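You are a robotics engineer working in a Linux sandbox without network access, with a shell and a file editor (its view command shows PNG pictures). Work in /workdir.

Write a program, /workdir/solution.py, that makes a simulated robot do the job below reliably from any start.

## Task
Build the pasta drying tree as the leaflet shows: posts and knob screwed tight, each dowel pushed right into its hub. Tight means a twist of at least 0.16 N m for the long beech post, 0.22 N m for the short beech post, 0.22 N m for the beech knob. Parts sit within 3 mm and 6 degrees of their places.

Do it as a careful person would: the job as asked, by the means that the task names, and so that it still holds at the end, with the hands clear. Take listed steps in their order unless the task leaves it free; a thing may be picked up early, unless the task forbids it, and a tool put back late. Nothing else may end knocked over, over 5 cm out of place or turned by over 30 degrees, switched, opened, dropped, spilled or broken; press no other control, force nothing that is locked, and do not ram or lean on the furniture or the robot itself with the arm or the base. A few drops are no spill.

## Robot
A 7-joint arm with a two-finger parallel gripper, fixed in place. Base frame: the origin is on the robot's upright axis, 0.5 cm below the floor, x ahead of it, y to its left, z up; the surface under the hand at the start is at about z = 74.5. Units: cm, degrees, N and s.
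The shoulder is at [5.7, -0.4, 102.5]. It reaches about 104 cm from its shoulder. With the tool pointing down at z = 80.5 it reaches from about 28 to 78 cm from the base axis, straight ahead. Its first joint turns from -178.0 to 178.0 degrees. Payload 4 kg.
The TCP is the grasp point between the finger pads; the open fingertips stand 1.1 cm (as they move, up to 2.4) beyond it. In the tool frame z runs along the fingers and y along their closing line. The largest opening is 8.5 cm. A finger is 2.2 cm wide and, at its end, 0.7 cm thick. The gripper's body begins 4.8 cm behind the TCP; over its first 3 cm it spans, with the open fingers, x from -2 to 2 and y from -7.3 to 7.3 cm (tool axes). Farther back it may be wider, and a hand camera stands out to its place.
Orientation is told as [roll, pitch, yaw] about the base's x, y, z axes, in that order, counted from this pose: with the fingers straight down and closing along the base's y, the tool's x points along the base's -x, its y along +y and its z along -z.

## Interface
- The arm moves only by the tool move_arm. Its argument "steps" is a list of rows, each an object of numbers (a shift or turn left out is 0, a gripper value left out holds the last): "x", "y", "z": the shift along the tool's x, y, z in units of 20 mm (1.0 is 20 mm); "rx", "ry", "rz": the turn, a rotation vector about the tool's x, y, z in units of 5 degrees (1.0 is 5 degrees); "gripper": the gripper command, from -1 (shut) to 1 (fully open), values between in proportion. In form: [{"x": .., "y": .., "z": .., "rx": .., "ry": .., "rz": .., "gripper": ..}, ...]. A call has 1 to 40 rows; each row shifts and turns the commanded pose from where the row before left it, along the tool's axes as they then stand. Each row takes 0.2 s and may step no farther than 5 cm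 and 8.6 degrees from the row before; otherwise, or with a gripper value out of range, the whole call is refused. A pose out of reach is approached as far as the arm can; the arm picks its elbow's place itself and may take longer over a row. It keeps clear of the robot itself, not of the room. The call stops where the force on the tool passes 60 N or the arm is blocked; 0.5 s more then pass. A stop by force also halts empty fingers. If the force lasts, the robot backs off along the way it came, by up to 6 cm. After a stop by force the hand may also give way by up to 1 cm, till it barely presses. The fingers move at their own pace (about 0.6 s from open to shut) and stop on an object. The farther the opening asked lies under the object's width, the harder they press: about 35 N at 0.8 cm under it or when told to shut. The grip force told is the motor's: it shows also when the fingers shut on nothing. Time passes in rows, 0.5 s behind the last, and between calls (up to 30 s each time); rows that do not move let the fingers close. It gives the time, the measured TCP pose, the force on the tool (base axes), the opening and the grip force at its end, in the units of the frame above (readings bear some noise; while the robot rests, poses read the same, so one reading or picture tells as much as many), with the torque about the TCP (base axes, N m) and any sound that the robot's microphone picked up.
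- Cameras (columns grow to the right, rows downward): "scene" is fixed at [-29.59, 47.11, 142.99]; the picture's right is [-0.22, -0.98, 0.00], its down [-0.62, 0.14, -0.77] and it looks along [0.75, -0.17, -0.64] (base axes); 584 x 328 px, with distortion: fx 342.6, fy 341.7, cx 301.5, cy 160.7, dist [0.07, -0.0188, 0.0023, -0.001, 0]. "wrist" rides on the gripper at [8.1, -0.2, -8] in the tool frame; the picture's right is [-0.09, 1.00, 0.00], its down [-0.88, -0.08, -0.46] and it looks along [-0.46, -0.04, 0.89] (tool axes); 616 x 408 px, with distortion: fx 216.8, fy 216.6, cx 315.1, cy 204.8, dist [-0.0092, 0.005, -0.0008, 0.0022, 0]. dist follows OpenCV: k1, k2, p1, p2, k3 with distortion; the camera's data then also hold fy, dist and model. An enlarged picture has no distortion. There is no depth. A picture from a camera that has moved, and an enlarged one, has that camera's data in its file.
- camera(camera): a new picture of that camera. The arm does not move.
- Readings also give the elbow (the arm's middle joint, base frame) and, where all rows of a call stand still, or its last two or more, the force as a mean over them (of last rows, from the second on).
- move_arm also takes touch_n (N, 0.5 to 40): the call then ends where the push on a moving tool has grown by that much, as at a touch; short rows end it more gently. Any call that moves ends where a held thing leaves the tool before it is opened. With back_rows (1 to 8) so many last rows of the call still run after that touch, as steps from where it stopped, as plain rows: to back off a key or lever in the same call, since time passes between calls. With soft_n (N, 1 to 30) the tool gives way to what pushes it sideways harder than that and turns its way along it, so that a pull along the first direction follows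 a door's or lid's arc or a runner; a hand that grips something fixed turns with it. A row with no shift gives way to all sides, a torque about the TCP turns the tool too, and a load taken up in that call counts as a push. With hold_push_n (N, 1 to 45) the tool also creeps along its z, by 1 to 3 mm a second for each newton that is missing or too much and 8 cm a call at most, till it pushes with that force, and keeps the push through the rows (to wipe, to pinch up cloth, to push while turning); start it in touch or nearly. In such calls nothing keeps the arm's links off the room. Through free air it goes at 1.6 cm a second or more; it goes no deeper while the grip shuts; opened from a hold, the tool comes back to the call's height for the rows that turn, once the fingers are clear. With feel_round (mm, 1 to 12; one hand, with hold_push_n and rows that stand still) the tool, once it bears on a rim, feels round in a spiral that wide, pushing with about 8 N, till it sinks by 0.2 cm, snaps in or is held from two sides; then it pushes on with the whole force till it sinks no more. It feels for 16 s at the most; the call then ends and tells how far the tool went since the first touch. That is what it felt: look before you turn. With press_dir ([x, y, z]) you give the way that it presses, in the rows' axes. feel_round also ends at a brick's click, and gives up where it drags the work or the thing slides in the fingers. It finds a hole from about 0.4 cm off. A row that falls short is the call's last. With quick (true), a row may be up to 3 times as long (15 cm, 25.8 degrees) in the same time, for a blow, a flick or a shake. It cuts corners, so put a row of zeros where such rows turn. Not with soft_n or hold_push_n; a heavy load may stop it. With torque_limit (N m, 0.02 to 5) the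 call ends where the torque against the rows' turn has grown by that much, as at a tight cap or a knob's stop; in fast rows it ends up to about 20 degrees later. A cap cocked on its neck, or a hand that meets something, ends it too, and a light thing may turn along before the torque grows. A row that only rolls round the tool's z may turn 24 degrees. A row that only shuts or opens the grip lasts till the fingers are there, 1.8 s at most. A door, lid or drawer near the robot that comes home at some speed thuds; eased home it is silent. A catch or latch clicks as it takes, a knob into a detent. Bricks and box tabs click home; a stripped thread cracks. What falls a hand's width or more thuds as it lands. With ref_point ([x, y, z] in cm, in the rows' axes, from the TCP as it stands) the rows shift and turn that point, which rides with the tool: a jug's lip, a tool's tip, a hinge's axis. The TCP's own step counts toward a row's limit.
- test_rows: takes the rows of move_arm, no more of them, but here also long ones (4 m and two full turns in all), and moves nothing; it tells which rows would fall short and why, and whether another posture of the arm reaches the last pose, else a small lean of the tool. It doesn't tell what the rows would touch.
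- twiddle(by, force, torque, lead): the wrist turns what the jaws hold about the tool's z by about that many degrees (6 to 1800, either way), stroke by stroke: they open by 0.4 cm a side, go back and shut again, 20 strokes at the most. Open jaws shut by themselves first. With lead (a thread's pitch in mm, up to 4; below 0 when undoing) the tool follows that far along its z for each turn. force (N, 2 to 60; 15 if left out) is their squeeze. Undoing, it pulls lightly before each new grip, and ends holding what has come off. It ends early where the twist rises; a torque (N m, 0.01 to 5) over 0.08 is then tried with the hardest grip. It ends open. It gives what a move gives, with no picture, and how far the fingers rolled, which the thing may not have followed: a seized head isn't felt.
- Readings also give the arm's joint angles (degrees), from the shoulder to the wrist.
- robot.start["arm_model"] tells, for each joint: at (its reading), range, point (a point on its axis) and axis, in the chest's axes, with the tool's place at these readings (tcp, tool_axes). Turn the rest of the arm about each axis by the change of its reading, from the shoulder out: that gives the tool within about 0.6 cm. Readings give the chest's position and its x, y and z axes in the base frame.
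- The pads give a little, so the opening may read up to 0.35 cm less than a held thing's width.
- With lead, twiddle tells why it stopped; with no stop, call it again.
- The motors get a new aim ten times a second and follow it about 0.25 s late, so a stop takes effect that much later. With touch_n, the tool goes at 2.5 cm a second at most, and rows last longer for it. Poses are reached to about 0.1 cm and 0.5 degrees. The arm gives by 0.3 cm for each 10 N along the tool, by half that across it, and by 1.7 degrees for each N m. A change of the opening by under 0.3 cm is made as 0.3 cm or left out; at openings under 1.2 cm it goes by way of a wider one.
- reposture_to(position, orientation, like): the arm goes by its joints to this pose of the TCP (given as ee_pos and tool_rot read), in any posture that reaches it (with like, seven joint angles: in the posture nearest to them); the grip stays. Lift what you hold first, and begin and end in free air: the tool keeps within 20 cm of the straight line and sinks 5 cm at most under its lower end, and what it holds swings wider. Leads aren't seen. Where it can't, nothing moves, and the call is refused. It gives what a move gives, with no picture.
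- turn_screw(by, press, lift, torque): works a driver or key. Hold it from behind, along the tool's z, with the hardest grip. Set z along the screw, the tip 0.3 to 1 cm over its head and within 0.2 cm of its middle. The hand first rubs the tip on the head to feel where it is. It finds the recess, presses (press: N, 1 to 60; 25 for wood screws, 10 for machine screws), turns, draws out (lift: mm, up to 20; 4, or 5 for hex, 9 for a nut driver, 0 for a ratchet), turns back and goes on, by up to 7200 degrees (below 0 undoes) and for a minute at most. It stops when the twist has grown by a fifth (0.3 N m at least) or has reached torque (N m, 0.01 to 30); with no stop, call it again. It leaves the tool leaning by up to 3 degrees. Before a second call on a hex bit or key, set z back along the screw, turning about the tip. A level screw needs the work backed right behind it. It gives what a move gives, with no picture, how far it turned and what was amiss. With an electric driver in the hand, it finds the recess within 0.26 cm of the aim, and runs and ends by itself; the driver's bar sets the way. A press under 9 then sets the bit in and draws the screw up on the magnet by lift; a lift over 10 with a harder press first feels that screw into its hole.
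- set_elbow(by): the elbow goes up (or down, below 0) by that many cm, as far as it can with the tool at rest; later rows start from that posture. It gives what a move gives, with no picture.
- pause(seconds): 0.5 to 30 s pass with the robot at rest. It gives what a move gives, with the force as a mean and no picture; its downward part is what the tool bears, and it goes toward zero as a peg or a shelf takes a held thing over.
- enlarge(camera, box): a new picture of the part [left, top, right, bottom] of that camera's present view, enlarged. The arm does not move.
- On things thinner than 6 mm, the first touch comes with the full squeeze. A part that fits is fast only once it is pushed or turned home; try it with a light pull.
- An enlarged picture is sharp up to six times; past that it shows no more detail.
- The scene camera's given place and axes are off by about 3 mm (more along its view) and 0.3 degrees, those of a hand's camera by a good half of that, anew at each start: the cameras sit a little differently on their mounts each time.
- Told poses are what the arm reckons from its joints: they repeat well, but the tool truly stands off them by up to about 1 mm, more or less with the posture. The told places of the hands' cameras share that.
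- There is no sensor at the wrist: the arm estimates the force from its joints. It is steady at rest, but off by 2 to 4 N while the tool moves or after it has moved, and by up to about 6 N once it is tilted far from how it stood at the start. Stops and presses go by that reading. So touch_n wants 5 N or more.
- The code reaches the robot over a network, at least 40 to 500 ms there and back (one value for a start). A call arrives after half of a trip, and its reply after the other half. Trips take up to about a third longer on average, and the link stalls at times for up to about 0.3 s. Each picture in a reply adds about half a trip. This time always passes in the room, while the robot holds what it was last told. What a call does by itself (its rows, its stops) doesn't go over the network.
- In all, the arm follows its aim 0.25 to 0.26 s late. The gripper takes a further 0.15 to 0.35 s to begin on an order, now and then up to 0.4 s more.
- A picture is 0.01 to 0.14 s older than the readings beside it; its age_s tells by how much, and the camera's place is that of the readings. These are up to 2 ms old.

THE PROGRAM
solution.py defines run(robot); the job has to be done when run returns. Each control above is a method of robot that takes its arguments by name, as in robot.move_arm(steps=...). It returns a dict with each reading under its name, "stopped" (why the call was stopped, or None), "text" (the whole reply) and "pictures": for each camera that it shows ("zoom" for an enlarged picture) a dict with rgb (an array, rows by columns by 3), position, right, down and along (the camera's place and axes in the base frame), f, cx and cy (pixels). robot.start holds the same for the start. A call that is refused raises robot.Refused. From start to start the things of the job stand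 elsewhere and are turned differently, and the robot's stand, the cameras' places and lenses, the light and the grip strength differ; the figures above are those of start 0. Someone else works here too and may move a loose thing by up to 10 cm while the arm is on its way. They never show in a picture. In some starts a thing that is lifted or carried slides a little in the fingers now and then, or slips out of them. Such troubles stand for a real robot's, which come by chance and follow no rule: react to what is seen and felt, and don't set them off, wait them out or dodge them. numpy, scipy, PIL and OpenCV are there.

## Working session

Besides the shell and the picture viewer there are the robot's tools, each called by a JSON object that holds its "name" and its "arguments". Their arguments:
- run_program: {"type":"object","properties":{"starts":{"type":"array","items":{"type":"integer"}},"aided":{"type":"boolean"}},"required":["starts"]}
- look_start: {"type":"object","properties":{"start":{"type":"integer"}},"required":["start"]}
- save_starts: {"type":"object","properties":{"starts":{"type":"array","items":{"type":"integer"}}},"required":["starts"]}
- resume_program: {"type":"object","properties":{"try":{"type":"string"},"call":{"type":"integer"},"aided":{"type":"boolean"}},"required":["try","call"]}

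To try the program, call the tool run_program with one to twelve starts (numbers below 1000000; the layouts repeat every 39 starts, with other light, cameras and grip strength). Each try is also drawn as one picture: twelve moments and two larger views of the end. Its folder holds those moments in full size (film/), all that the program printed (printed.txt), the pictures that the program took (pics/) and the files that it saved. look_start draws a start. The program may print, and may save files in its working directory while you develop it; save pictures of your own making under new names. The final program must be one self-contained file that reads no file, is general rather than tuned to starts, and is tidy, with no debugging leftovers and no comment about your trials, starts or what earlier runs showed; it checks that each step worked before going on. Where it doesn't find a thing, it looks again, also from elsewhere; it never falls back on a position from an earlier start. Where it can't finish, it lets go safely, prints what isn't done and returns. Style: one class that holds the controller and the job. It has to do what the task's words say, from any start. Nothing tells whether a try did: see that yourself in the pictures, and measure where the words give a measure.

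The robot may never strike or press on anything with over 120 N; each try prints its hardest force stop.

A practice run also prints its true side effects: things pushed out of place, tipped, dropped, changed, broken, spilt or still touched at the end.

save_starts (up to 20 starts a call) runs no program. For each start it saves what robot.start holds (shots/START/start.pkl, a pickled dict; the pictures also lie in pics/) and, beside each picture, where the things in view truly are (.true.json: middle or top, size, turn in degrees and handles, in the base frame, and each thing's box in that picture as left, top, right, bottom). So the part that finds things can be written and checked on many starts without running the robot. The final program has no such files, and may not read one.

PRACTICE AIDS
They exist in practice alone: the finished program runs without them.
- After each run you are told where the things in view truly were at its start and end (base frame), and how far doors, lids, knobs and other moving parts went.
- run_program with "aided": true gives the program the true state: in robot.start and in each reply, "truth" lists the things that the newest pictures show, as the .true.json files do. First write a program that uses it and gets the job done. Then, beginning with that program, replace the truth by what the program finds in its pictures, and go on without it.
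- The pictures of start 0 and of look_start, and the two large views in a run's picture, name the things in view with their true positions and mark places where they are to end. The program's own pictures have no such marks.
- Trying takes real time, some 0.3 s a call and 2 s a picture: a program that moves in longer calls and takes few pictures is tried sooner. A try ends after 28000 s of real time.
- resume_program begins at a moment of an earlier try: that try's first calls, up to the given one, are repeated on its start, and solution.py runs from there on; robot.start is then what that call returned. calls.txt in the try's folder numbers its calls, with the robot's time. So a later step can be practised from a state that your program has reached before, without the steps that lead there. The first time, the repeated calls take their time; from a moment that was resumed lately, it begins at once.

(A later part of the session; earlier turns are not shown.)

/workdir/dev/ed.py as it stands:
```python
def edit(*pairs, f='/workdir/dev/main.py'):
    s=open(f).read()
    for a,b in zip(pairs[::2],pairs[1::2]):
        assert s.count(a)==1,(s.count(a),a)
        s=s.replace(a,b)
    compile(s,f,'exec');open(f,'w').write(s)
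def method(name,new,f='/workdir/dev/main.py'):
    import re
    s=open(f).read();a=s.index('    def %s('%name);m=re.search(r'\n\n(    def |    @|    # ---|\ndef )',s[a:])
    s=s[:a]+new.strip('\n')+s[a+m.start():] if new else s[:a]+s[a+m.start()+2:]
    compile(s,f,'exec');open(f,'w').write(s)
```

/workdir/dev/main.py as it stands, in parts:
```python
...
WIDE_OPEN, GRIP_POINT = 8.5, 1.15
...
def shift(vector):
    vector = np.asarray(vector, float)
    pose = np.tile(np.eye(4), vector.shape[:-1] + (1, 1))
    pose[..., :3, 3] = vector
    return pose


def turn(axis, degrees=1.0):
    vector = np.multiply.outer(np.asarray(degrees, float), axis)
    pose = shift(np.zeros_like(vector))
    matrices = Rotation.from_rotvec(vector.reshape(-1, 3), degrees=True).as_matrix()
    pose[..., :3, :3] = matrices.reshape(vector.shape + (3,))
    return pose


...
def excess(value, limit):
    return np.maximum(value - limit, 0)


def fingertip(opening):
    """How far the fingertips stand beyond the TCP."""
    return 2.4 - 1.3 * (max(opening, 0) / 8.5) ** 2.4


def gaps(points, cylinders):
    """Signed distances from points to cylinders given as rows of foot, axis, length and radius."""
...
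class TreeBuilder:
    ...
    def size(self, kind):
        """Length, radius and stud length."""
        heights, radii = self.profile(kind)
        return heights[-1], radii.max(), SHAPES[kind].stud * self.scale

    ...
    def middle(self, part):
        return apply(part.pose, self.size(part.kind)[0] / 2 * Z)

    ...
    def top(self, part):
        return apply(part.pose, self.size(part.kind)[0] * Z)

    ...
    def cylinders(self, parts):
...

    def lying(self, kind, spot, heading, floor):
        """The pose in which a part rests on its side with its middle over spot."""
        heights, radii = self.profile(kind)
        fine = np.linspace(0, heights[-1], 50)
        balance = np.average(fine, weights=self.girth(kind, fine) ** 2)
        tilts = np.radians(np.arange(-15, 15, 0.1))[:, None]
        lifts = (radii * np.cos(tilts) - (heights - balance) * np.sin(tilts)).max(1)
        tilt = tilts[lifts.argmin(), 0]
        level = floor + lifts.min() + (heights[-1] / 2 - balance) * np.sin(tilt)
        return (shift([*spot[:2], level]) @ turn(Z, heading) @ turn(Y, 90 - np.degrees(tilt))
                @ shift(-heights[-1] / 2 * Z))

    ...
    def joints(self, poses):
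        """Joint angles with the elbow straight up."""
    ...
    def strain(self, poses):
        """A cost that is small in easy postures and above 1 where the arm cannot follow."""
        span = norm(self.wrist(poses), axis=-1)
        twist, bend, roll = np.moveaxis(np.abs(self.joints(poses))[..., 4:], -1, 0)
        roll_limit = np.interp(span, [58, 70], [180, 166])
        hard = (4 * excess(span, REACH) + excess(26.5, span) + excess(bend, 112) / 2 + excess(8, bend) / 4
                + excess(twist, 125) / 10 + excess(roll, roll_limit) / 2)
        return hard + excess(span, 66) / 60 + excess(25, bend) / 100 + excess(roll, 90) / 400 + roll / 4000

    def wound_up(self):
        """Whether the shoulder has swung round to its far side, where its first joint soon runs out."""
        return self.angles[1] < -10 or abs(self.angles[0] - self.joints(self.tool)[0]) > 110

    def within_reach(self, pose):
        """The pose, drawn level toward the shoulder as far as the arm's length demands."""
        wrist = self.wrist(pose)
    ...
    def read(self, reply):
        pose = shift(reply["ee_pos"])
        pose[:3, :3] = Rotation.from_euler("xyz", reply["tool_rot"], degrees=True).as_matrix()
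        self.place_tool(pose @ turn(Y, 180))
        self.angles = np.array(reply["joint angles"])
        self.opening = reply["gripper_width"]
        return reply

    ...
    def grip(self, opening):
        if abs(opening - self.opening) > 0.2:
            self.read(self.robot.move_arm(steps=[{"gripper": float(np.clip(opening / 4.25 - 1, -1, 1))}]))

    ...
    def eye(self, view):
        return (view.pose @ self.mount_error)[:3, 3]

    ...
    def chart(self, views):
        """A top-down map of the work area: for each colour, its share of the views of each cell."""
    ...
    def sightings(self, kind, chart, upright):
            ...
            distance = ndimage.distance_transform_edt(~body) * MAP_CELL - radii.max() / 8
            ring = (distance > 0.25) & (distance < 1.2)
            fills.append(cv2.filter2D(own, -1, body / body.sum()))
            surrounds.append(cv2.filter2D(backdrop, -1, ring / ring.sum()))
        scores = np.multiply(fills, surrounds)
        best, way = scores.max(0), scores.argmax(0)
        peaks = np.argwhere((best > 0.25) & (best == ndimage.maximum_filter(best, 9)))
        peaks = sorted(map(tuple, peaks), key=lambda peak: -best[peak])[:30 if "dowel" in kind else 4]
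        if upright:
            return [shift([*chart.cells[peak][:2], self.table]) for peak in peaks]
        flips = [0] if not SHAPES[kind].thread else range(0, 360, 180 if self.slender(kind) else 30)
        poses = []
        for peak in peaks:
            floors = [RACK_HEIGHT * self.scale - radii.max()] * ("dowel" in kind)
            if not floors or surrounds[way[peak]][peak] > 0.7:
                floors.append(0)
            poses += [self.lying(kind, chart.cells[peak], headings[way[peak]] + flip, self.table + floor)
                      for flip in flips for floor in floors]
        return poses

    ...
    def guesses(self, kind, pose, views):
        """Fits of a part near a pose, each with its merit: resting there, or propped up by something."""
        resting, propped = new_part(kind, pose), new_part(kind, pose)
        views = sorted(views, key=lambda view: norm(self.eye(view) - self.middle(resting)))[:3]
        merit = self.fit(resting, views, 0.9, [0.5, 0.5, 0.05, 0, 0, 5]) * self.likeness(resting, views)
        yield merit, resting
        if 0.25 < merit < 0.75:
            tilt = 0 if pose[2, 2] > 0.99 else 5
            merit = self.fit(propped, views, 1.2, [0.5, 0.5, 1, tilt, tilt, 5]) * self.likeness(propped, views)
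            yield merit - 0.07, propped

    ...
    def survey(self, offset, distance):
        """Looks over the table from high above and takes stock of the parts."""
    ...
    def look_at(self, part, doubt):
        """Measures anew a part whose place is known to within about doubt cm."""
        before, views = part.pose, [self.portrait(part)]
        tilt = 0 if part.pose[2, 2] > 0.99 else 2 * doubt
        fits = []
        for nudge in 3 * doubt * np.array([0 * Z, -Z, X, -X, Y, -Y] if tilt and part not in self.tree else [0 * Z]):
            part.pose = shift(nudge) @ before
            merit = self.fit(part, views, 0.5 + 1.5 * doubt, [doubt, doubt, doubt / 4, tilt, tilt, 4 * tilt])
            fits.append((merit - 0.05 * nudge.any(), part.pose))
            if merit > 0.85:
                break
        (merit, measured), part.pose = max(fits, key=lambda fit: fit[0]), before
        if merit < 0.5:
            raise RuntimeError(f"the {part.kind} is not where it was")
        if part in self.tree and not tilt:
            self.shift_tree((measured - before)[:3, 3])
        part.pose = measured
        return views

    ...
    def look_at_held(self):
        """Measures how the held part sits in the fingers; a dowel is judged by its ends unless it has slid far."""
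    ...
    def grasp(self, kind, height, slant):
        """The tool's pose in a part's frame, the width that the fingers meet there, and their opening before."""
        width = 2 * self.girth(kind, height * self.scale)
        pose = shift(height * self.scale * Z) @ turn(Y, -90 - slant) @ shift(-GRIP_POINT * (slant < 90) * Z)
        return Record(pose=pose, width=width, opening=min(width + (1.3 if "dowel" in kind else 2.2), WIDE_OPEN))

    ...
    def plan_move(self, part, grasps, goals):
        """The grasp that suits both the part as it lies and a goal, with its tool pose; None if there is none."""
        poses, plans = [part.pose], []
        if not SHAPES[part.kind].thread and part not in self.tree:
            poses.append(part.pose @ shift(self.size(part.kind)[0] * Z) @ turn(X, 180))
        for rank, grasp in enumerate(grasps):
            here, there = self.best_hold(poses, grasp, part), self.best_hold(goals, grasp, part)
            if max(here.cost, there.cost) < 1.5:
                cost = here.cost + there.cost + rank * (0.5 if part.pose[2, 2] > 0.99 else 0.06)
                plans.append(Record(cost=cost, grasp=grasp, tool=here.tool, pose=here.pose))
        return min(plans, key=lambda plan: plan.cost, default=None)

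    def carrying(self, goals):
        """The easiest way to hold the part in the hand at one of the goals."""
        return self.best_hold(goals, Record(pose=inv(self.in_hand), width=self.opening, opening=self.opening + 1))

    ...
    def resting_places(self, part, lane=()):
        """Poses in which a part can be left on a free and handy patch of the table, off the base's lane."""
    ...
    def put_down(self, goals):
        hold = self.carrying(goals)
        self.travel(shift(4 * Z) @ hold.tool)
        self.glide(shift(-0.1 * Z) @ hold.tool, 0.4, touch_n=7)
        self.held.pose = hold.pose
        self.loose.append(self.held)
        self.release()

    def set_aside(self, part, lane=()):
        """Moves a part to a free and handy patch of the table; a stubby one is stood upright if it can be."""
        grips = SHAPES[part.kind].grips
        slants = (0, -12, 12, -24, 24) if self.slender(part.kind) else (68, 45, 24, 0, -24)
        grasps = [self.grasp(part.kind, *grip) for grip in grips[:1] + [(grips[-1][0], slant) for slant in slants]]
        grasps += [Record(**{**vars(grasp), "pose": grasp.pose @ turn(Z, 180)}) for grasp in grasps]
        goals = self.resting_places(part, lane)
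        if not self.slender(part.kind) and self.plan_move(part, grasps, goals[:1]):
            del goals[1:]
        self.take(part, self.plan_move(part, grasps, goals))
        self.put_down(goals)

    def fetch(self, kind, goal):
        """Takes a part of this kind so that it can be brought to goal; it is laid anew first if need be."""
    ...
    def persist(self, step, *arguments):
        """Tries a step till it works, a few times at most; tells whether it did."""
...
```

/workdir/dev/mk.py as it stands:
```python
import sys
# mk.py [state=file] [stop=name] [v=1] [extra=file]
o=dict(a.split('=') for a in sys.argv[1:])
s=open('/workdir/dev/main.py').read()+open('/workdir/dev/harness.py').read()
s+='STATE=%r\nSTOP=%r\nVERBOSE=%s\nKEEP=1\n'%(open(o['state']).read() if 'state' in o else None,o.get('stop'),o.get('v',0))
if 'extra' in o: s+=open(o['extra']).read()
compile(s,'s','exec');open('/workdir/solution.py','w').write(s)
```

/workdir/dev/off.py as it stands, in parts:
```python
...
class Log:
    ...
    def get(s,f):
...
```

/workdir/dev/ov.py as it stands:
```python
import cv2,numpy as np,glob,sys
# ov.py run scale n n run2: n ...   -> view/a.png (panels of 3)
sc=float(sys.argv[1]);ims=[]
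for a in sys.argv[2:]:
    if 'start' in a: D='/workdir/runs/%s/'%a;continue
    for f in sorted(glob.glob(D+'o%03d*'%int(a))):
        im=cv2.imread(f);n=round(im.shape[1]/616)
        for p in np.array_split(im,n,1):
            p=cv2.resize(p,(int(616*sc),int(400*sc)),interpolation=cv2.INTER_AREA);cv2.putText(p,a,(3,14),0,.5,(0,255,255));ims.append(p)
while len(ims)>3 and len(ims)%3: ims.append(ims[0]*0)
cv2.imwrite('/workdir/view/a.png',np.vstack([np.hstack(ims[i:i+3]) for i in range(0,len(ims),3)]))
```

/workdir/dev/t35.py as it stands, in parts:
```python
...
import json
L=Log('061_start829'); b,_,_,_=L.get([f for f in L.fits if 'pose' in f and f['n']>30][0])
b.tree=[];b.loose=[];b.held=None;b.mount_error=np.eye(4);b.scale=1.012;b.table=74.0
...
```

```bash
cd /workdir/dev && python - <<'E'
from ed import *
method('wound_up','''
    def wound_up(self):
        """Whether the shoulder, the elbow or the wrist has swung round to its far side, where joints soon run out."""
        swing, lift, spin, _, _, bend, _ = self.angles
        return min(lift, bend) < -10 or abs(spin) > 115 or abs(swing - self.joints(self.tool)[0]) > 110
''')
edit('''def fingertip(opening):''','''def on_end(pose):
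    return abs(pose[2, 2]) > 0.99


def fingertip(opening):''',
'''        if upright:
            return [shift([*chart.cells[peak][:2], self.table]) for peak in peaks]
''','''        if upright:
            stances = [np.eye(4)] + [self.end_for_end(kind)] * (kind == "knob")
            return [shift([*chart.cells[peak][:2], self.table]) @ stance for peak in peaks for stance in stances]
''',
'''    def lying(self, kind, spot, heading, floor):''','''    def end_for_end(self, kind):
        return shift(self.size(kind)[0] * Z) @ turn(X, 180)

    def lying(self, kind, spot, heading, floor):''',
'''part.pose @ shift(self.size(part.kind)[0] * Z) @ turn(X, 180))''','''part.pose @ self.end_for_end(part.kind))''',
'''tilt = 0 if pose[2, 2] > 0.99 else 5''','''tilt = 0 if on_end(pose) else 5''',
'''tilt = 0 if part.pose[2, 2] > 0.99 else 2 * doubt''','''tilt = 0 if on_end(part.pose) else 2 * doubt''',
'''(0.5 if part.pose[2, 2] > 0.99 else 0.06)''','''(0.5 if on_end(part.pose) else 0.06)''',
'''(68, 45, 24, 0, -24)''','''(68, 45, 24, 0, -38, -24, -52)''')
E
cat > t37.py <<'E'
# planning check: can a knob on its head be righted from all over the table?
from off import *
import time
L=Log('061_start829')
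f=[f for f in L.fits if f['kind']=='knob' and len(pickle.loads(zlib.decompress(f['state']))['tree'])==5][0]
st=glob.glob('/workdir/runs/061_start829/state_stack_redhub*')[0]
ground=pickle.loads(zlib.decompress(base64.b64decode(open(st).read())))[1]
rng=np.random.default_rng(1)
for k in range(24):
    b,_,_,_=L.get(f); b.ground=ground; b.say=lambda *a:None
    knob=[p for p in b.loose if p.kind=='knob'][0]
    while 1:
        c=ground.cells[rng.choice(np.flatnonzero(ground.inland>3))]
        if 28<norm((c-b.shoulder)[:2])<68 and gaps(c[None],b.cylinders([p for p in b.tree+b.loose if p is not knob])).min()>3: break
    knob.pose=shift([*c[:2],b.table])@b.end_for_end('knob'); log=[]
    def take(part,plan):
        if not plan: raise RuntimeError('no plan')
        part.pose=plan.pose; b.held=part; b.in_hand=inv(plan.tool)@part.pose; b.opening=plan.grasp.width; b.loose.remove(part)
        log.append('take %.2f slant %.0f %s'%(plan.cost,np.degrees(np.arcsin(-plan.grasp.pose[2,2])),b.joints(plan.tool)[4:].round()))
    def put(goals):
        h=b.carrying(goals); b.held.pose=h.pose; b.loose.append(b.held); b.held=None; log.append('put %.2f z%.2f %s'%(h.cost,h.pose[2,2],b.joints(h.tool)[4:].round()))
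    b.take=take; b.put_down=put
    try: b.fetch('knob',shift(b.top(b.tree[-1])))
    except RuntimeError as e: log.append(str(e))
    print('%.0f'%norm((c-b.shoulder)[:2]),' | '.join(log))
E
time python t37.py
```

```text
59 take 3.86 slant -52 [40. 67. 52.] | put 1.67 z0.25 [  59.   88. -125.] | take 0.37 slant 24 [-11.  58. -63.] | put 1.21 z1.00 [  55.   92. -138.] | take 0.05 slant 90 [-0. 51.  1.]
54 take 3.84 slant -52 [-119.   29.  -20.] | put 1.69 z0.25 [-50. 100. 125.] | take 0.32 slant 45 [34. 60. 50.] | put 1.21 z1.00 [-44.  71. 138.] | take 0.05 slant 90 [ 0. 45. -1.]
37 take 3.88 slant -52 [93. 38.  1.] | put 1.71 z0.25 [100.  70. 139.] | take 0.48 slant 24 [ -6.  45. -45.] | put 1.25 z1.00 [108.  72. 150.] | take 0.05 slant 90 [ 0. 28. -2.]
51 take 3.86 slant -52 [-119.   32.  -14.] | put 1.69 z0.25 [-42. 102. 132.] | take 0.34 slant 45 [42. 48. 45.] | put 1.23 z1.00 [-42.  69. 145.] | take 0.05 slant 90 [ 0. 37. -1.]
68 take 3.86 slant -52 [78. 27. 64.] | put 1.67 z0.25 [  59.   88. -125.] | take 0.37 slant 24 [-11.  58. -63.] | put 1.21 z1.00 [  55.   92. -138.] | take 0.05 slant 90 [-0. 51.  1.]
58 take 3.86 slant -52 [38. 71. 50.] | put 1.67 z0.25 [  59.   88. -125.] | take 0.37 slant 24 [-11.  58. -63.] | put 1.21 z1.00 [  55.   92. -138.] | take 0.05 slant 90 [-0. 51.  1.]
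41 take 3.87 slant -52 [112.  38.  -1.] | put 1.70 z0.25 [-105.   72. -137.] | take 0.35 slant 45 [18. 67. 24.] | put 1.26 z1.00 [  37.   68. -154.] | take 0.05 slant 90 [ 0. 29. -2.]
56 take 3.89 slant -52 [122.  28.  22.] | put 1.71 z0.25 [  74.   73. -140.] | take 0.32 slant 45 [-21.  86. -38.] | put 1.21 z1.00 [-44.  72. 135.] | take 0.05 slant 90 [ 0. 48. -1.]
44 take 3.87 slant -52 [ 1. 92.  1.] | put 1.70 z0.25 [115.  78. 137.] | take 0.34 slant 45 [-16.  73. -23.] | put 1.25 z1.00 [  40.   68. -150.] | take 0.05 slant 90 [-0. 32.  2.]
61 take 3.85 slant -52 [101.  25.  41.] | put 1.67 z0.25 [  59.   88. -125.] | take 0.37 slant 24 [-11.  58. -63.] | put 1.21 z1.00 [  55.   92. -138.] | take 0.05 slant 90 [-0. 51.  1.]
34 take 3.88 slant -52 [-83.  38.  -0.] | put 1.71 z0.25 [100.  70. 139.] | take 0.48 slant 24 [ -6.  45. -45.] | put 1.25 z1.00 [108.  72. 150.] | take 0.05 slant 90 [ 0. 28. -2.]
66 take 3.85 slant -52 [80. 27. 61.] | put 1.69 z0.25 [  65.   79. -132.] | take 0.31 slant 45 [-24.  82. -44.] | put 1.20 z1.00 [-43.  74. 134.] | take 0.05 slant 90 [ 0. 50. -0.]
35 take 4.36 slant -52 [-105.   39.   11.] | put 1.69 z0.25 [-110.   75. -134.] | take 0.41 slant 45 [14. 72. 29.] | put 1.26 z1.00 [-38.  67. 153.] | take 0.05 slant 90 [-0. 29. 10.]
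46 take 3.87 slant -52 [-122.   36.   -5.] | put 1.70 z0.25 [-43.  97. 136.] | take 0.35 slant 45 [41. 48. 42.] | put 1.24 z1.00 [-41.  68. 148.] | take 0.05 slant 90 [-0. 35.  1.]
64 take 3.85 slant -52 [91. 26. 51.] | put 1.68 z0.25 [  55.   95. -122.] | take 0.30 slant 45 [-30.  70. -52.] | put 1.20 z1.00 [  45.   71. -133.] | take 0.05 slant 90 [ 0. 50. -2.]
66 take 3.92 slant -52 [47. 57. 64.] | put 1.68 z0.25 [  58.   88. -126.] | take 0.31 slant 45 [-27.  74. -48.] | put 1.20 z1.00 [-43.  74. 134.] | take 0.05 slant 90 [ 0. 49. -0.]
31 take 3.88 slant -52 [-0. 71. -0.] | put 1.72 z0.25 [  29.  107. -143.] | take 0.36 slant 45 [-71.  32. -26.] | put 1.26 z1.00 [  39.   65. -155.] | take 0.05 slant 90 [-0. 27.  1.]
64 take 3.86 slant -52 [88. 26. 54.] | put 1.67 z0.25 [  59.   88. -125.] | take 0.37 slant 24 [-11.  58. -63.] | put 1.21 z1.00 [  55.   92. -138.] | take 0.05 slant 90 [-0. 51.  1.]
63 take 3.85 slant -52 [-97.  25. -46.] | put 1.67 z0.25 [  56.   94. -122.] | take 0.30 slant 45 [-29.  72. -51.] | put 1.20 z1.00 [  46.   70. -133.] | take 0.05 slant 90 [ 0. 51. -0.]
42 take 3.87 slant -52 [115.  38.  -1.] | put 1.72 z0.25 [-44.  88. 143.] | take 0.40 slant 45 [40. 48. 35.] | put 1.26 z1.00 [-38.  67. 153.] | take 0.05 slant 90 [ 0. 29. -0.]
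44 take 3.89 slant -52 [-66.  42. -26.] | put 1.70 z0.25 [-110.   75. -137.] | take 0.35 slant 45 [17. 71. 23.] | put 1.25 z1.00 [-38.  69. 152.] | take 0.05 slant 90 [-0. 31.  1.]
67 take 3.88 slant -52 [-79.  26. -64.] | put 1.69 z0.25 [-58.  85. 132.] | take 0.32 slant 45 [28. 70. 45.] | put 1.22 z1.00 [-44.  70. 138.] | take 0.05 slant 90 [ 0. 45. -0.]
38 take 3.88 slant -52 [ 1. 82.  1.] | put 1.70 z0.25 [-107.   73. -135.] | take 0.37 slant 45 [18. 68. 23.] | put 1.26 z1.00 [-37.  68. 154.] | take 0.05 slant 90 [-0. 29.  2.]
49 take 3.89 slant -52 [-124.   34.   -9.] | put 1.74 z0.25 [-115.   73. -149.] | take 0.33 slant 45 [17. 80. 27.] | put 1.23 z1.00 [-44.  67. 144.] | take 0.05 slant 90 [-0. 38.  1.]
real	0m34.668s
user	0m40.046s
sys	0m0.324s
```

```bash
cd /workdir && python - <<'E'
import glob,re,numpy as np,collections
Q=[]
for f in glob.glob('runs/0[3-6]*/printed.txt'):
    for l in open(f):
        m=re.search(r"plan ([a-z ]*) \[.*\('cost ([\d.]*)', (\d+), \[([^\]]*)\]",l)
        if m: Q.append((f.split('/')[1],m[1],float(m[2]),*map(float,m[4].split(','))))
print(len(Q)); [print(x) for x in Q if abs(x[7])>85]
E
cd dev && python - <<'E'
from ed import *
edit('(68, 45, 24, 0, -38, -24, -52)','(68, 45, 24, 0, -24, -52)',
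'''        return hard + excess(span, 66) / 60 + excess(25, bend) / 100 + excess(roll, 90) / 400 + roll / 4000
''','''        soft = excess(span, 66) / 60 + excess(25, bend) / 100 + (excess(twist, 90) + excess(roll, 90)) / 400
        return hard + soft + roll / 4000
''')
E
python t37.py | cut -c1-175; cd .. && python dev/mk.py stop=stack_knob
```

```text
699
('034_start23', 'short post', 0.6, -11.0, 38.0, 0.0, 123.0, -105.0, 11.0, -62.0)
('034_start23', 'short post', 0.46, 6.0, 42.0, 0.0, 118.0, 115.0, 19.0, 44.0)
('034_start23', 'knob', 0.13, -19.0, 38.0, 0.0, 135.0, -117.0, 27.0, -12.0)
('034_start9', 'long post', 0.42, 68.0, 46.0, 0.0, 112.0, 105.0, 17.0, 46.0)
('034_start9', 'long post', 0.35, 77.0, 43.0, 0.0, 123.0, 110.0, 23.0, 27.0)
('061_start62', 'short post', 0.6, -11.0, 38.0, 0.0, 123.0, -104.0, 11.0, -63.0)
('035_start23', 'knob', 0.65, -20.0, 38.0, 0.0, 135.0, -114.0, 28.0, -22.0)
('035_start23', 'knob', 0.65, -20.0, 38.0, 0.0, 135.0, -114.0, 28.0, -22.0)
('039_start62', 'short post', 0.6, -11.0, 38.0, 0.0, 123.0, -104.0, 11.0, -63.0)
('039_start77', 'long post', 0.54, 71.0, 46.0, 0.0, 104.0, 90.0, 11.0, 82.0)
('044_start725', 'short post', 0.6, -11.0, 38.0, 0.0, 123.0, -103.0, 11.0, -63.0)
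('061_start725', 'short post', 0.6, -11.0, 38.0, 0.0, 123.0, -104.0, 11.0, -63.0)
59 take 3.36 slant -52 [40. 67. 52.] | put 1.67 z0.25 [  59.   88. -125.] | take 0.37 slant 24 [-11.  58. -63.] | put 1.21 z1.00 [  55.   92. -138.] | take 0.05 slant 90 [-0. 
54 take 3.35 slant -52 [-88.  34. -34.] | put 1.69 z0.25 [-50. 100. 125.] | take 0.32 slant 45 [34. 60. 50.] | put 1.21 z1.00 [-44.  71. 138.] | take 0.05 slant 90 [ 0. 45. -1
37 take 3.38 slant -52 [84. 38.  6.] | put 1.72 z0.25 [  32.  102. -142.] | take 0.41 slant 45 [-70.  33. -17.] | put 1.26 z1.00 [  37.   67. -155.] | take 0.05 slant 90 [ 0. 
51 take 3.36 slant -52 [-89.  35. -28.] | put 1.69 z0.25 [-42. 102. 132.] | take 0.34 slant 45 [42. 48. 45.] | put 1.23 z1.00 [-42.  69. 145.] | take 0.05 slant 90 [ 0. 37. -1
68 take 3.36 slant -52 [78. 27. 64.] | put 1.67 z0.25 [  59.   88. -125.] | take 0.37 slant 24 [-11.  58. -63.] | put 1.21 z1.00 [  55.   92. -138.] | take 0.05 slant 90 [-0. 
58 take 3.36 slant -52 [38. 71. 50.] | put 1.67 z0.25 [  59.   88. -125.] | take 0.37 slant 24 [-11.  58. -63.] | put 1.21 z1.00 [  55.   92. -138.] | take 0.05 slant 90 [-0. 
41 take 3.37 slant -52 [-1. 87. -1.] | put 1.71 z0.25 [-34. 101. 141.] | take 0.36 slant 45 [56. 38. 33.] | put 1.26 z1.00 [  37.   68. -154.] | take 0.05 slant 90 [ 0. 29. -2
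56 take 3.40 slant -52 [82. 34. 40.] | put 1.71 z0.25 [  74.   73. -140.] | take 0.32 slant 45 [-21.  86. -38.] | put 1.21 z1.00 [-44.  72. 135.] | take 0.05 slant 90 [ 0. 48.
44 take 3.37 slant -52 [ 1. 92.  1.] | put 1.70 z0.25 [-36. 104. 138.] | take 0.35 slant 45 [52. 40. 39.] | put 1.25 z1.00 [  40.   68. -150.] | take 0.05 slant 90 [-0. 32.  2
61 take 3.36 slant -52 [82. 31. 50.] | put 1.67 z0.25 [  59.   88. -125.] | take 0.37 slant 24 [-11.  58. -63.] | put 1.21 z1.00 [  55.   92. -138.] | take 0.05 slant 90 [-0. 
34 take 3.38 slant -52 [-83.  38.  -0.] | put 1.72 z0.25 [  32.  102. -142.] | take 0.41 slant 45 [-70.  33. -17.] | put 1.26 z1.00 [  37.   67. -155.] | take 0.05 slant 90 [ 
66 take 3.35 slant -52 [80. 27. 61.] | put 1.69 z0.25 [  65.   79. -132.] | take 0.31 slant 45 [-24.  82. -44.] | put 1.20 z1.00 [-43.  74. 134.] | take 0.05 slant 90 [ 0. 50.
35 take 3.90 slant -52 [-105.   39.   11.] | put 1.72 z0.25 [-36.  99. 141.] | take 0.57 slant 24 [27. 20. 70.] | put 1.27 z1.00 [-37.  94. 157.] | take 0.05 slant 90 [-0. 29.
46 take 3.37 slant -52 [-83.  37. -23.] | put 1.70 z0.25 [-43.  97. 136.] | take 0.35 slant 45 [41. 48. 42.] | put 1.24 z1.00 [-41.  68. 148.] | take 0.05 slant 90 [-0. 35.  1
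64 take 3.35 slant -52 [-90.  26. -51.] | put 1.68 z0.25 [  55.   95. -122.] | take 0.30 slant 45 [-30.  70. -52.] | put 1.20 z1.00 [  45.   71. -133.] | take 0.05 slant 90 [ 
66 take 3.42 slant -52 [47. 57. 64.] | put 1.68 z0.25 [  58.   88. -126.] | take 0.31 slant 45 [-27.  74. -48.] | put 1.20 z1.00 [-43.  74. 134.] | take 0.05 slant 90 [ 0. 49.
31 take 3.38 slant -52 [-0. 71. -0.] | put 1.72 z0.25 [  29.  107. -143.] | take 0.36 slant 45 [-71.  32. -26.] | put 1.26 z1.00 [  39.   65. -155.] | take 0.05 slant 90 [-0. 
64 take 3.36 slant -52 [88. 26. 54.] | put 1.67 z0.25 [  59.   88. -125.] | take 0.37 slant 24 [-11.  58. -63.] | put 1.21 z1.00 [  55.   92. -138.] | take 0.05 slant 90 [-0. 
63 take 3.35 slant -52 [89. 27. 49.] | put 1.67 z0.25 [  56.   94. -122.] | take 0.30 slant 45 [-29.  72. -51.] | put 1.20 z1.00 [  46.   70. -133.] | take 0.05 slant 90 [ 0. 
42 take 3.38 slant -52 [-86.  38. -13.] | put 1.72 z0.25 [-44.  88. 143.] | take 0.40 slant 45 [40. 48. 35.] | put 1.26 z1.00 [-38.  67. 153.] | take 0.05 slant 90 [ 0. 29. -0
44 take 3.39 slant -52 [-66.  42. -26.] | put 1.73 z0.25 [-53.  79. 146.] | take 0.58 slant 24 [11. 44. 63.] | put 1.27 z1.00 [-40.  92. 156.] | take 0.05 slant 90 [-0. 31.  1
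67 take 3.38 slant -52 [-79.  26. -64.] | put 1.69 z0.25 [-58.  85. 132.] | take 0.32 slant 45 [28. 70. 45.] | put 1.22 z1.00 [-44.  70. 138.] | take 0.05 slant 90 [ 0. 45. -0
38 take 3.38 slant -52 [ 1. 82.  1.] | put 1.72 z0.25 [-34. 100. 141.] | take 0.43 slant 24 [22. 27. 79.] | put 1.27 z1.00 [-36.  95. 157.] | take 0.05 slant 90 [-0. 29.  2.]
49 take 3.40 slant -52 [-85.  36. -27.] | put 1.78 z0.25 [-85.  68. 159.] | take 0.33 slant 45 [17. 80. 27.] | put 1.23 z1.00 [-44.  67. 144.] | take 0.05 slant 90 [-0. 38.  1
```

{"name": "run_program", "arguments": {"starts": [4028], "aided": true}}

```text
start 4028: the program ran to its end; ended at 883 s after 229 calls; force stops 0; side effects: none; picture: runs/067_start4028/film.png
truly, at the start (base frame, cm): marble base middle [51.8, 45.8, 75.7], turned -122.0 degrees; green hub middle [29.8, 30.7, 75.4], turned -88.0 degrees; short dowel middle [18.1, 77.3, 76.0], turned -65.0 degrees; short dowel middle [19.4, 74.6, 76.0], turned -65.0 degrees; short dowel middle [20.8, 71.4, 76.0], turned -65.0 degrees; short dowel middle [22.2, 68.5, 76.0], turned -65.0 degrees; short dowel middle [23.5, 65.8, 76.0], turned -65.0 degrees; red hub middle [26.5, 38.5, 75.4], turned 14.0 degrees; long dowel middle [61.5, 21.7, 76.0], turned -53.0 degrees; long dowel middle [63.6, 19.0, 76.0], turned -53.0 degrees; long dowel middle [65.6, 16.4, 76.0], turned -53.0 degrees; long dowel middle [67.5, 13.8, 76.0], turned -53.0 degrees; long dowel middle [69.5, 11.3, 76.0], turned -53.0 degrees; long dowel middle [71.4, 8.7, 76.0], turned -53.0 degrees; long beech post middle [39.0, 62.0, 75.8], turned 76.0 degrees; short beech post middle [54.5, 27.9, 75.8], turned -74.0 degrees
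truly, at the end (base frame, cm): marble base middle [32.6, 39.5, 75.7], turned -118.0 degrees; green hub middle [32.7, 39.5, 90.3], turned -104.0 degrees; short dowel middle [18.1, 77.3, 76.0], turned -65.0 degrees; short dowel middle [19.4, 74.6, 76.0], turned -65.0 degrees; short dowel middle [20.8, 71.4, 76.0], turned -65.0 degrees; short dowel middle [22.2, 68.5, 76.0], turned -65.0 degrees; short dowel middle [23.5, 65.8, 76.0], turned -65.0 degrees; red hub middle [32.7, 39.5, 100.6], turned -14.0 degrees; long dowel middle [61.5, 21.7, 76.0], turned -53.0 degrees; long dowel middle [63.6, 19.0, 76.0], turned -53.0 degrees; long dowel middle [65.6, 16.4, 76.0], turned -53.0 degrees; long dowel middle [67.5, 13.8, 76.0], turned -53.0 degrees; long dowel middle [69.5, 11.3, 76.0], turned -53.0 degrees; long dowel middle [71.4, 8.7, 76.0], turned -53.0 degrees; long beech post middle [32.6, 39.5, 84.5], turned 149.0 degrees; short beech post middle [32.6, 39.5, 97.4], turned 117.0 degrees
```

```bash
cd /workdir && sed -n '/== stack_knob/,$p' runs/067_start4028/printed.txt | grep -v '^$' | cut -c1-200
```

```text
== stack_knob call 194 t 653 real 453
   #194 t653 plan knob [42.6 27.7 76.2] ('cost 0.05', 0, [37, 42, 0, 104, 0, 34, -2])
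   #196 t658 fit knob 0.96 d [ 0.15 -0.08  0.03] [0. 0. 0.] 
   #200 t666 fit knob 0.96 d [-0.02 -0.   -0.  ] [0. 0. 0.] 
   #202 t670 took knob 4.12 4.21 37.4
   #204 t675 fit red hub 0.93 d [ 0.04 -0.01 -0.01] [0. 0. 0.] ERR [ 0.03 -0.03  0.02] tilt 0/0.0
   #206 t678 fit knob 0.80 d [ 0.    0.01 -0.03] [ 0.  -0.3 -0. ] 
   #206 t678 fit knob 0.80 d [ 0.    0.   -0.02] [ 0.1 -0.6  0. ] 
   #210 t685 move_arm [ 32.72  39.54 105.73] F [0. 1. 7.] q [70 23 22 76 -9 81  7] []
   #211 t690 move_arm [ 32.66  39.4  105.68] F [-0.  1.  7.] q [  86   28   51   76  -22   86 -129] []
   #211 t690 SET knob [-0.08  0.02 -0.22] F [-0.3, 0.9, 7.2]
   #214 t699 at [ 32.8  39.5 114.8] off [0.04 0.03 0.57] [ 0.  -0.3  0.2] q [67 24 20 58 -8 99  6] [56 24  0 58  0 99  0]
   #216 t700 fit knob 0.79 d [-0.05  0.06 -0.03] [0. 0. 0.] 
   #218 t702 fit knob 0.79 d [ 0.01  0.03 -0.03] [0. 0. 0.] 
   #222 t778 twiddle [ 32.64  39.44 105.56] F [-0.  1.  0.] q [  78   25   36   76  -15   83 -167] ['fingers rolled: 900.0', 'strokes: 6']
   #223 t839 twiddle [ 32.65  39.44 105.37] F [ 1.  1. -1.] q [  67   23   17   77   -6   81 -165] ['fingers rolled: 710.0', 'strokes: 5']
   #224 t866 twiddle [ 32.65  39.48 105.42] F [-0.  1. -1.] q [ 52  23  -6  76   3  81 -61] ['fingers rolled: 113.0', 'strokes: 3', 'stopped: the twist at the wrist rose to the torque asked for']
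   #225 t878 twiddle [ 32.65  39.47 105.45] F [ 0.  2. -0.] q [ 53  23  -4  76   2  81 -69] ['fingers rolled: 2.0', 'strokes: 2', 'stopped: the twist at the wrist rose to the torque asked for']
   #229 t882 fit knob 0.88 d [-0.02 -0.12  0.02] [0. 0. 0.] 
END calls 229 t 882 real 666 mount [ 0.    0.08 -0.15] [-0.01 -0.02 -0.01] [ 0.09 -0.1 ]
```

```bash
cd /workdir && python dev/mk.py stop=stack_knob state=$(ls runs/067_start4028/state_stack_redhub*)
```

```text
(no output)
```

{"name": "resume_program", "arguments": {"try": "065_start4028", "call": 257, "aided": true}}

```text
start 4028: the program ran to its end; ended at 1107 s after 65 calls; force stops 0; side effects: none; picture: runs/068_start4028/film.png
truly, at the start (base frame, cm): marble base middle [51.8, 45.8, 75.7], turned -122.0 degrees; green hub middle [29.8, 30.7, 75.4], turned -88.0 degrees; short dowel middle [18.1, 77.3, 76.0], turned -65.0 degrees; short dowel middle [19.4, 74.6, 76.0], turned -65.0 degrees; short dowel middle [20.8, 71.4, 76.0], turned -65.0 degrees; short dowel middle [22.2, 68.5, 76.0], turned -65.0 degrees; short dowel middle [23.5, 65.8, 76.0], turned -65.0 degrees; red hub middle [26.5, 38.5, 75.4], turned 14.0 degrees; long dowel middle [61.5, 21.7, 76.0], turned -53.0 degrees; long dowel middle [63.6, 19.0, 76.0], turned -53.0 degrees; long dowel middle [65.6, 16.4, 76.0], turned -53.0 degrees; long dowel middle [67.5, 13.8, 76.0], turned -53.0 degrees; long dowel middle [69.5, 11.3, 76.0], turned -53.0 degrees; long dowel middle [71.4, 8.7, 76.0], turned -53.0 degrees; long beech post middle [39.0, 62.0, 75.8], turned 76.0 degrees; short beech post middle [54.5, 27.9, 75.8], turned -74.0 degrees
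truly, at the end (base frame, cm): marble base middle [32.9, 39.5, 75.7], turned -120.0 degrees; green hub middle [32.9, 39.6, 90.3], turned -104.0 degrees; short dowel middle [18.1, 77.3, 76.0], turned -65.0 degrees; short dowel middle [19.4, 74.6, 76.0], turned -65.0 degrees; short dowel middle [20.8, 71.4, 76.0], turned -65.0 degrees; short dowel middle [22.2, 68.5, 76.0], turned -65.0 degrees; short dowel middle [23.5, 65.8, 76.0], turned -65.0 degrees; red hub middle [32.9, 39.5, 100.6], turned -11.0 degrees; long dowel middle [61.5, 21.7, 76.0], turned -53.0 degrees; long dowel middle [63.6, 19.0, 76.0], turned -53.0 degrees; long dowel middle [65.6, 16.4, 76.0], turned -53.0 degrees; long dowel middle [67.5, 13.8, 76.0], turned -53.0 degrees; long dowel middle [69.5, 11.3, 76.0], turned -53.0 degrees; long dowel middle [71.4, 8.7, 76.0], turned -53.0 degrees; long beech post middle [32.9, 39.5, 84.5], turned -50.0 degrees; short beech post middle [32.9, 39.5, 97.4], turned -70.0 degrees
```

```bash
cd /workdir && grep -v '^$' runs/068_start4028/printed.txt | cut -c1-220
```

```text
== stack_knob call 194 t 0 real 0
   #194 t0 plan knob [42.6 27.7 76.2] ('cost 0.05', 0, [37, 42, 0, 104, 0, 34, -2])
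   #195 t805 at [44.7 37.7 90.3] off [ 7.49 -7.   -5.35] [ 9.1 20.9 -4.4] q [  87   61   93  106   96  -81 -119] [ 40  27   0 105 -17  28  14]
   #196 t805 fit knob 0.11 d [0. 0. 0.] [0. 0. 0.] 
Trouble: the knob is not where it was.
   #201 t825 reposture_to [ 44.51  37.85 119.07] F [ 0.  2. -0.] q [47 15  4 68 -1 75  1] []
   #211 t841 fit base 0.93 d [-0.12 -0.24  0.  ] [0. 0. 0.] ERR [-0.03  0.09  0.05] tilt 0/0.0 S 1.008/1.012
   #211 t841 survey 12 missing {}
   #211 t841 plan knob [53.  22.4 76. ] None
   #211 t841 plan knob [53.  22.4 76. ] ('cost 0.32', 2, [42, 57, 0, 77, 30, 65, 45])
   #211 t841 plan knob [53.  22.4 76. ] ('cost 0.32', 2, [42, 57, 0, 77, 30, 65, 45])
   #213 t856 fit knob 0.93 d [ 0.04 -0.02  0.12] [-0.8 -0.2 -0.4] 
   #217 t864 fit knob 0.67 d [ 0.1  -0.38 -0.01] [-0. -0. -0.] 
   #217 t864 fit knob 0.73 d [ 0.11 -0.58  0.19] [-0.  0.  0.] 
   #217 t864 fit knob 0.68 d [-0.18 -0.37 -0.01] [-0. -0. -0.] 
   #217 t864 fit knob 0.67 d [ 0.4  -0.38 -0.01] [-0.   0.  -0.1] 
   #217 t864 fit knob 0.67 d [ 0.1  -0.67 -0.01] [-0. -0. -0.] 
   #217 t864 fit knob 0.67 d [ 0.1  -0.08 -0.01] [-0.  -0.  -0.1] 
   #219 t868 took knob 4.12 4.21 37.5
   #223 t880 plan knob [53.7 24.5 76.2] ('cost 0.05', 0, [27, 49, 0, 87, 0, 45, -12])
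   #226 t886 fit knob 0.96 d [0.29 0.81 0.04] [0. 0. 0.] 
   #230 t894 fit knob 0.97 d [ 0. -0. -0.] [0. 0. 0.] 
   #232 t898 took knob 4.12 4.21 38.0
   #234 t902 fit red hub 0.96 d [ 0.2  -0.02 -0.03] [0. 0. 0.] ERR [ 0.1  -0.04  0.  ] tilt 0/0.0
   #236 t905 fit knob 0.79 d [ 0.01  0.01 -0.02] [ 0.  -0.3  0. ] 
   #236 t905 fit knob 0.81 d [ 0.    0.   -0.02] [ 0.1 -0.6  0. ] 
   #240 t912 move_arm [ 32.86  39.51 105.82] F [1. 1. 8.] q [57 23  2 75 -1 82  0] []
   #241 t917 move_arm [ 32.89  39.54 105.75] F [1. 2. 8.] q [  75   24   30   76  -12   83 -137] []
   #241 t917 SET knob [-0.01  0.08 -0.21] F [0.8, 1.8, 7.7]
   #244 t927 at [ 32.8  39.4 114.8] off [-0.07 -0.04  0.61] [-0.2  0.3  0.3] q [57 23  2 59  0 98  0] [56 23  0 59  0 98  0]
   #246 t928 fit knob 0.82 d [ 0.06  0.13 -0.05] [0. 0. 0.] 
   #248 t930 fit knob 0.79 d [-0.01 -0.01 -0.04] [0. 0. 0.] 
   #252 t1001 twiddle [ 32.95  39.55 105.73] F [-0.  2. -1.] q [  67   24   18   75   -7   82 -164] ['fingers rolled: 890.0', 'strokes: 6']
   #253 t1063 twiddle [ 32.85  39.51 105.67] F [-1.  2. -0.] q [  65   23   14   75   -5   82 -156] ['fingers rolled: 710.0', 'strokes: 5']
   #254 t1090 twiddle [ 32.86  39.47 105.72] F [-1.  2. -1.] q [ 52  24  -6  75   3  82 -66] ['fingers rolled: 119.0', 'strokes: 3', 'stopped: the twist at the wrist rose to the torque asked for']
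   #255 t1102 twiddle [ 32.84  39.52 105.76] F [1. 2. 2.] q [ 53  24  -5  75   2  82 -72] ['fingers rolled: 1.0', 'strokes: 2', 'stopped: the twist at the wrist rose to the torque asked for']
   #259 t1107 fit knob 0.86 d [-0.02 -0.13  0.05] [0. 0. 0.] 
END calls 259 t 1107 real 257 mount [ 0.    0.08 -0.15] [-0.01 -0.02 -0.01] [ 0.09 -0.1 ]
```

```bash
cd /workdir && python dev/ov.py 0.7 068_start4028 213 217; cat > dev/x20.py <<'E'

def custom(b):
    b.persist(b.get_bearings)
    knob = [p for p in b.loose if p.kind == 'knob'][0]
    G = [b.grasp('knob', 2.9, s) for s in (45, 68, 24, -52)]
    G += [Record(**{**vars(g), "pose": g.pose @ turn(Z, 180)}) for g in G]
    spot = b.resting_places(knob)[0][:3, 3]
    if knob.pose[2, 2] > .9:
        goals = [b.lying('knob', spot, h, b.table) for h in range(0, 360, 30)]
        b.take(knob, b.plan_move(knob, G, goals)); b.put_down(goals)
        b.grip(WIDE_OPEN); b.survey(0, 54); knob = [p for p in b.loose if p.kind == 'knob'][0]
    goals = [shift(spot) @ b.end_for_end('knob')]
    b.take(knob, b.plan_move(knob, G, goals)); b.put_down(goals)
    print('== ON ITS HEAD'); b.loose.remove(knob); b.grip(WIDE_OPEN); b.survey(0, 54)
    print('found', [(b.middle(p), p.pose[2, 2]) for p in b.loose if p.kind == 'knob'])
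    def right():
        if not b.held: b.fetch('knob', shift(b.top(b.tree[0]) + 25 * Z))
        b.look_at_held()
    b.persist(right); b.persist(b.withdraw)
E
python dev/mk.py extra=dev/x20.py
```

```text
(no output)
```

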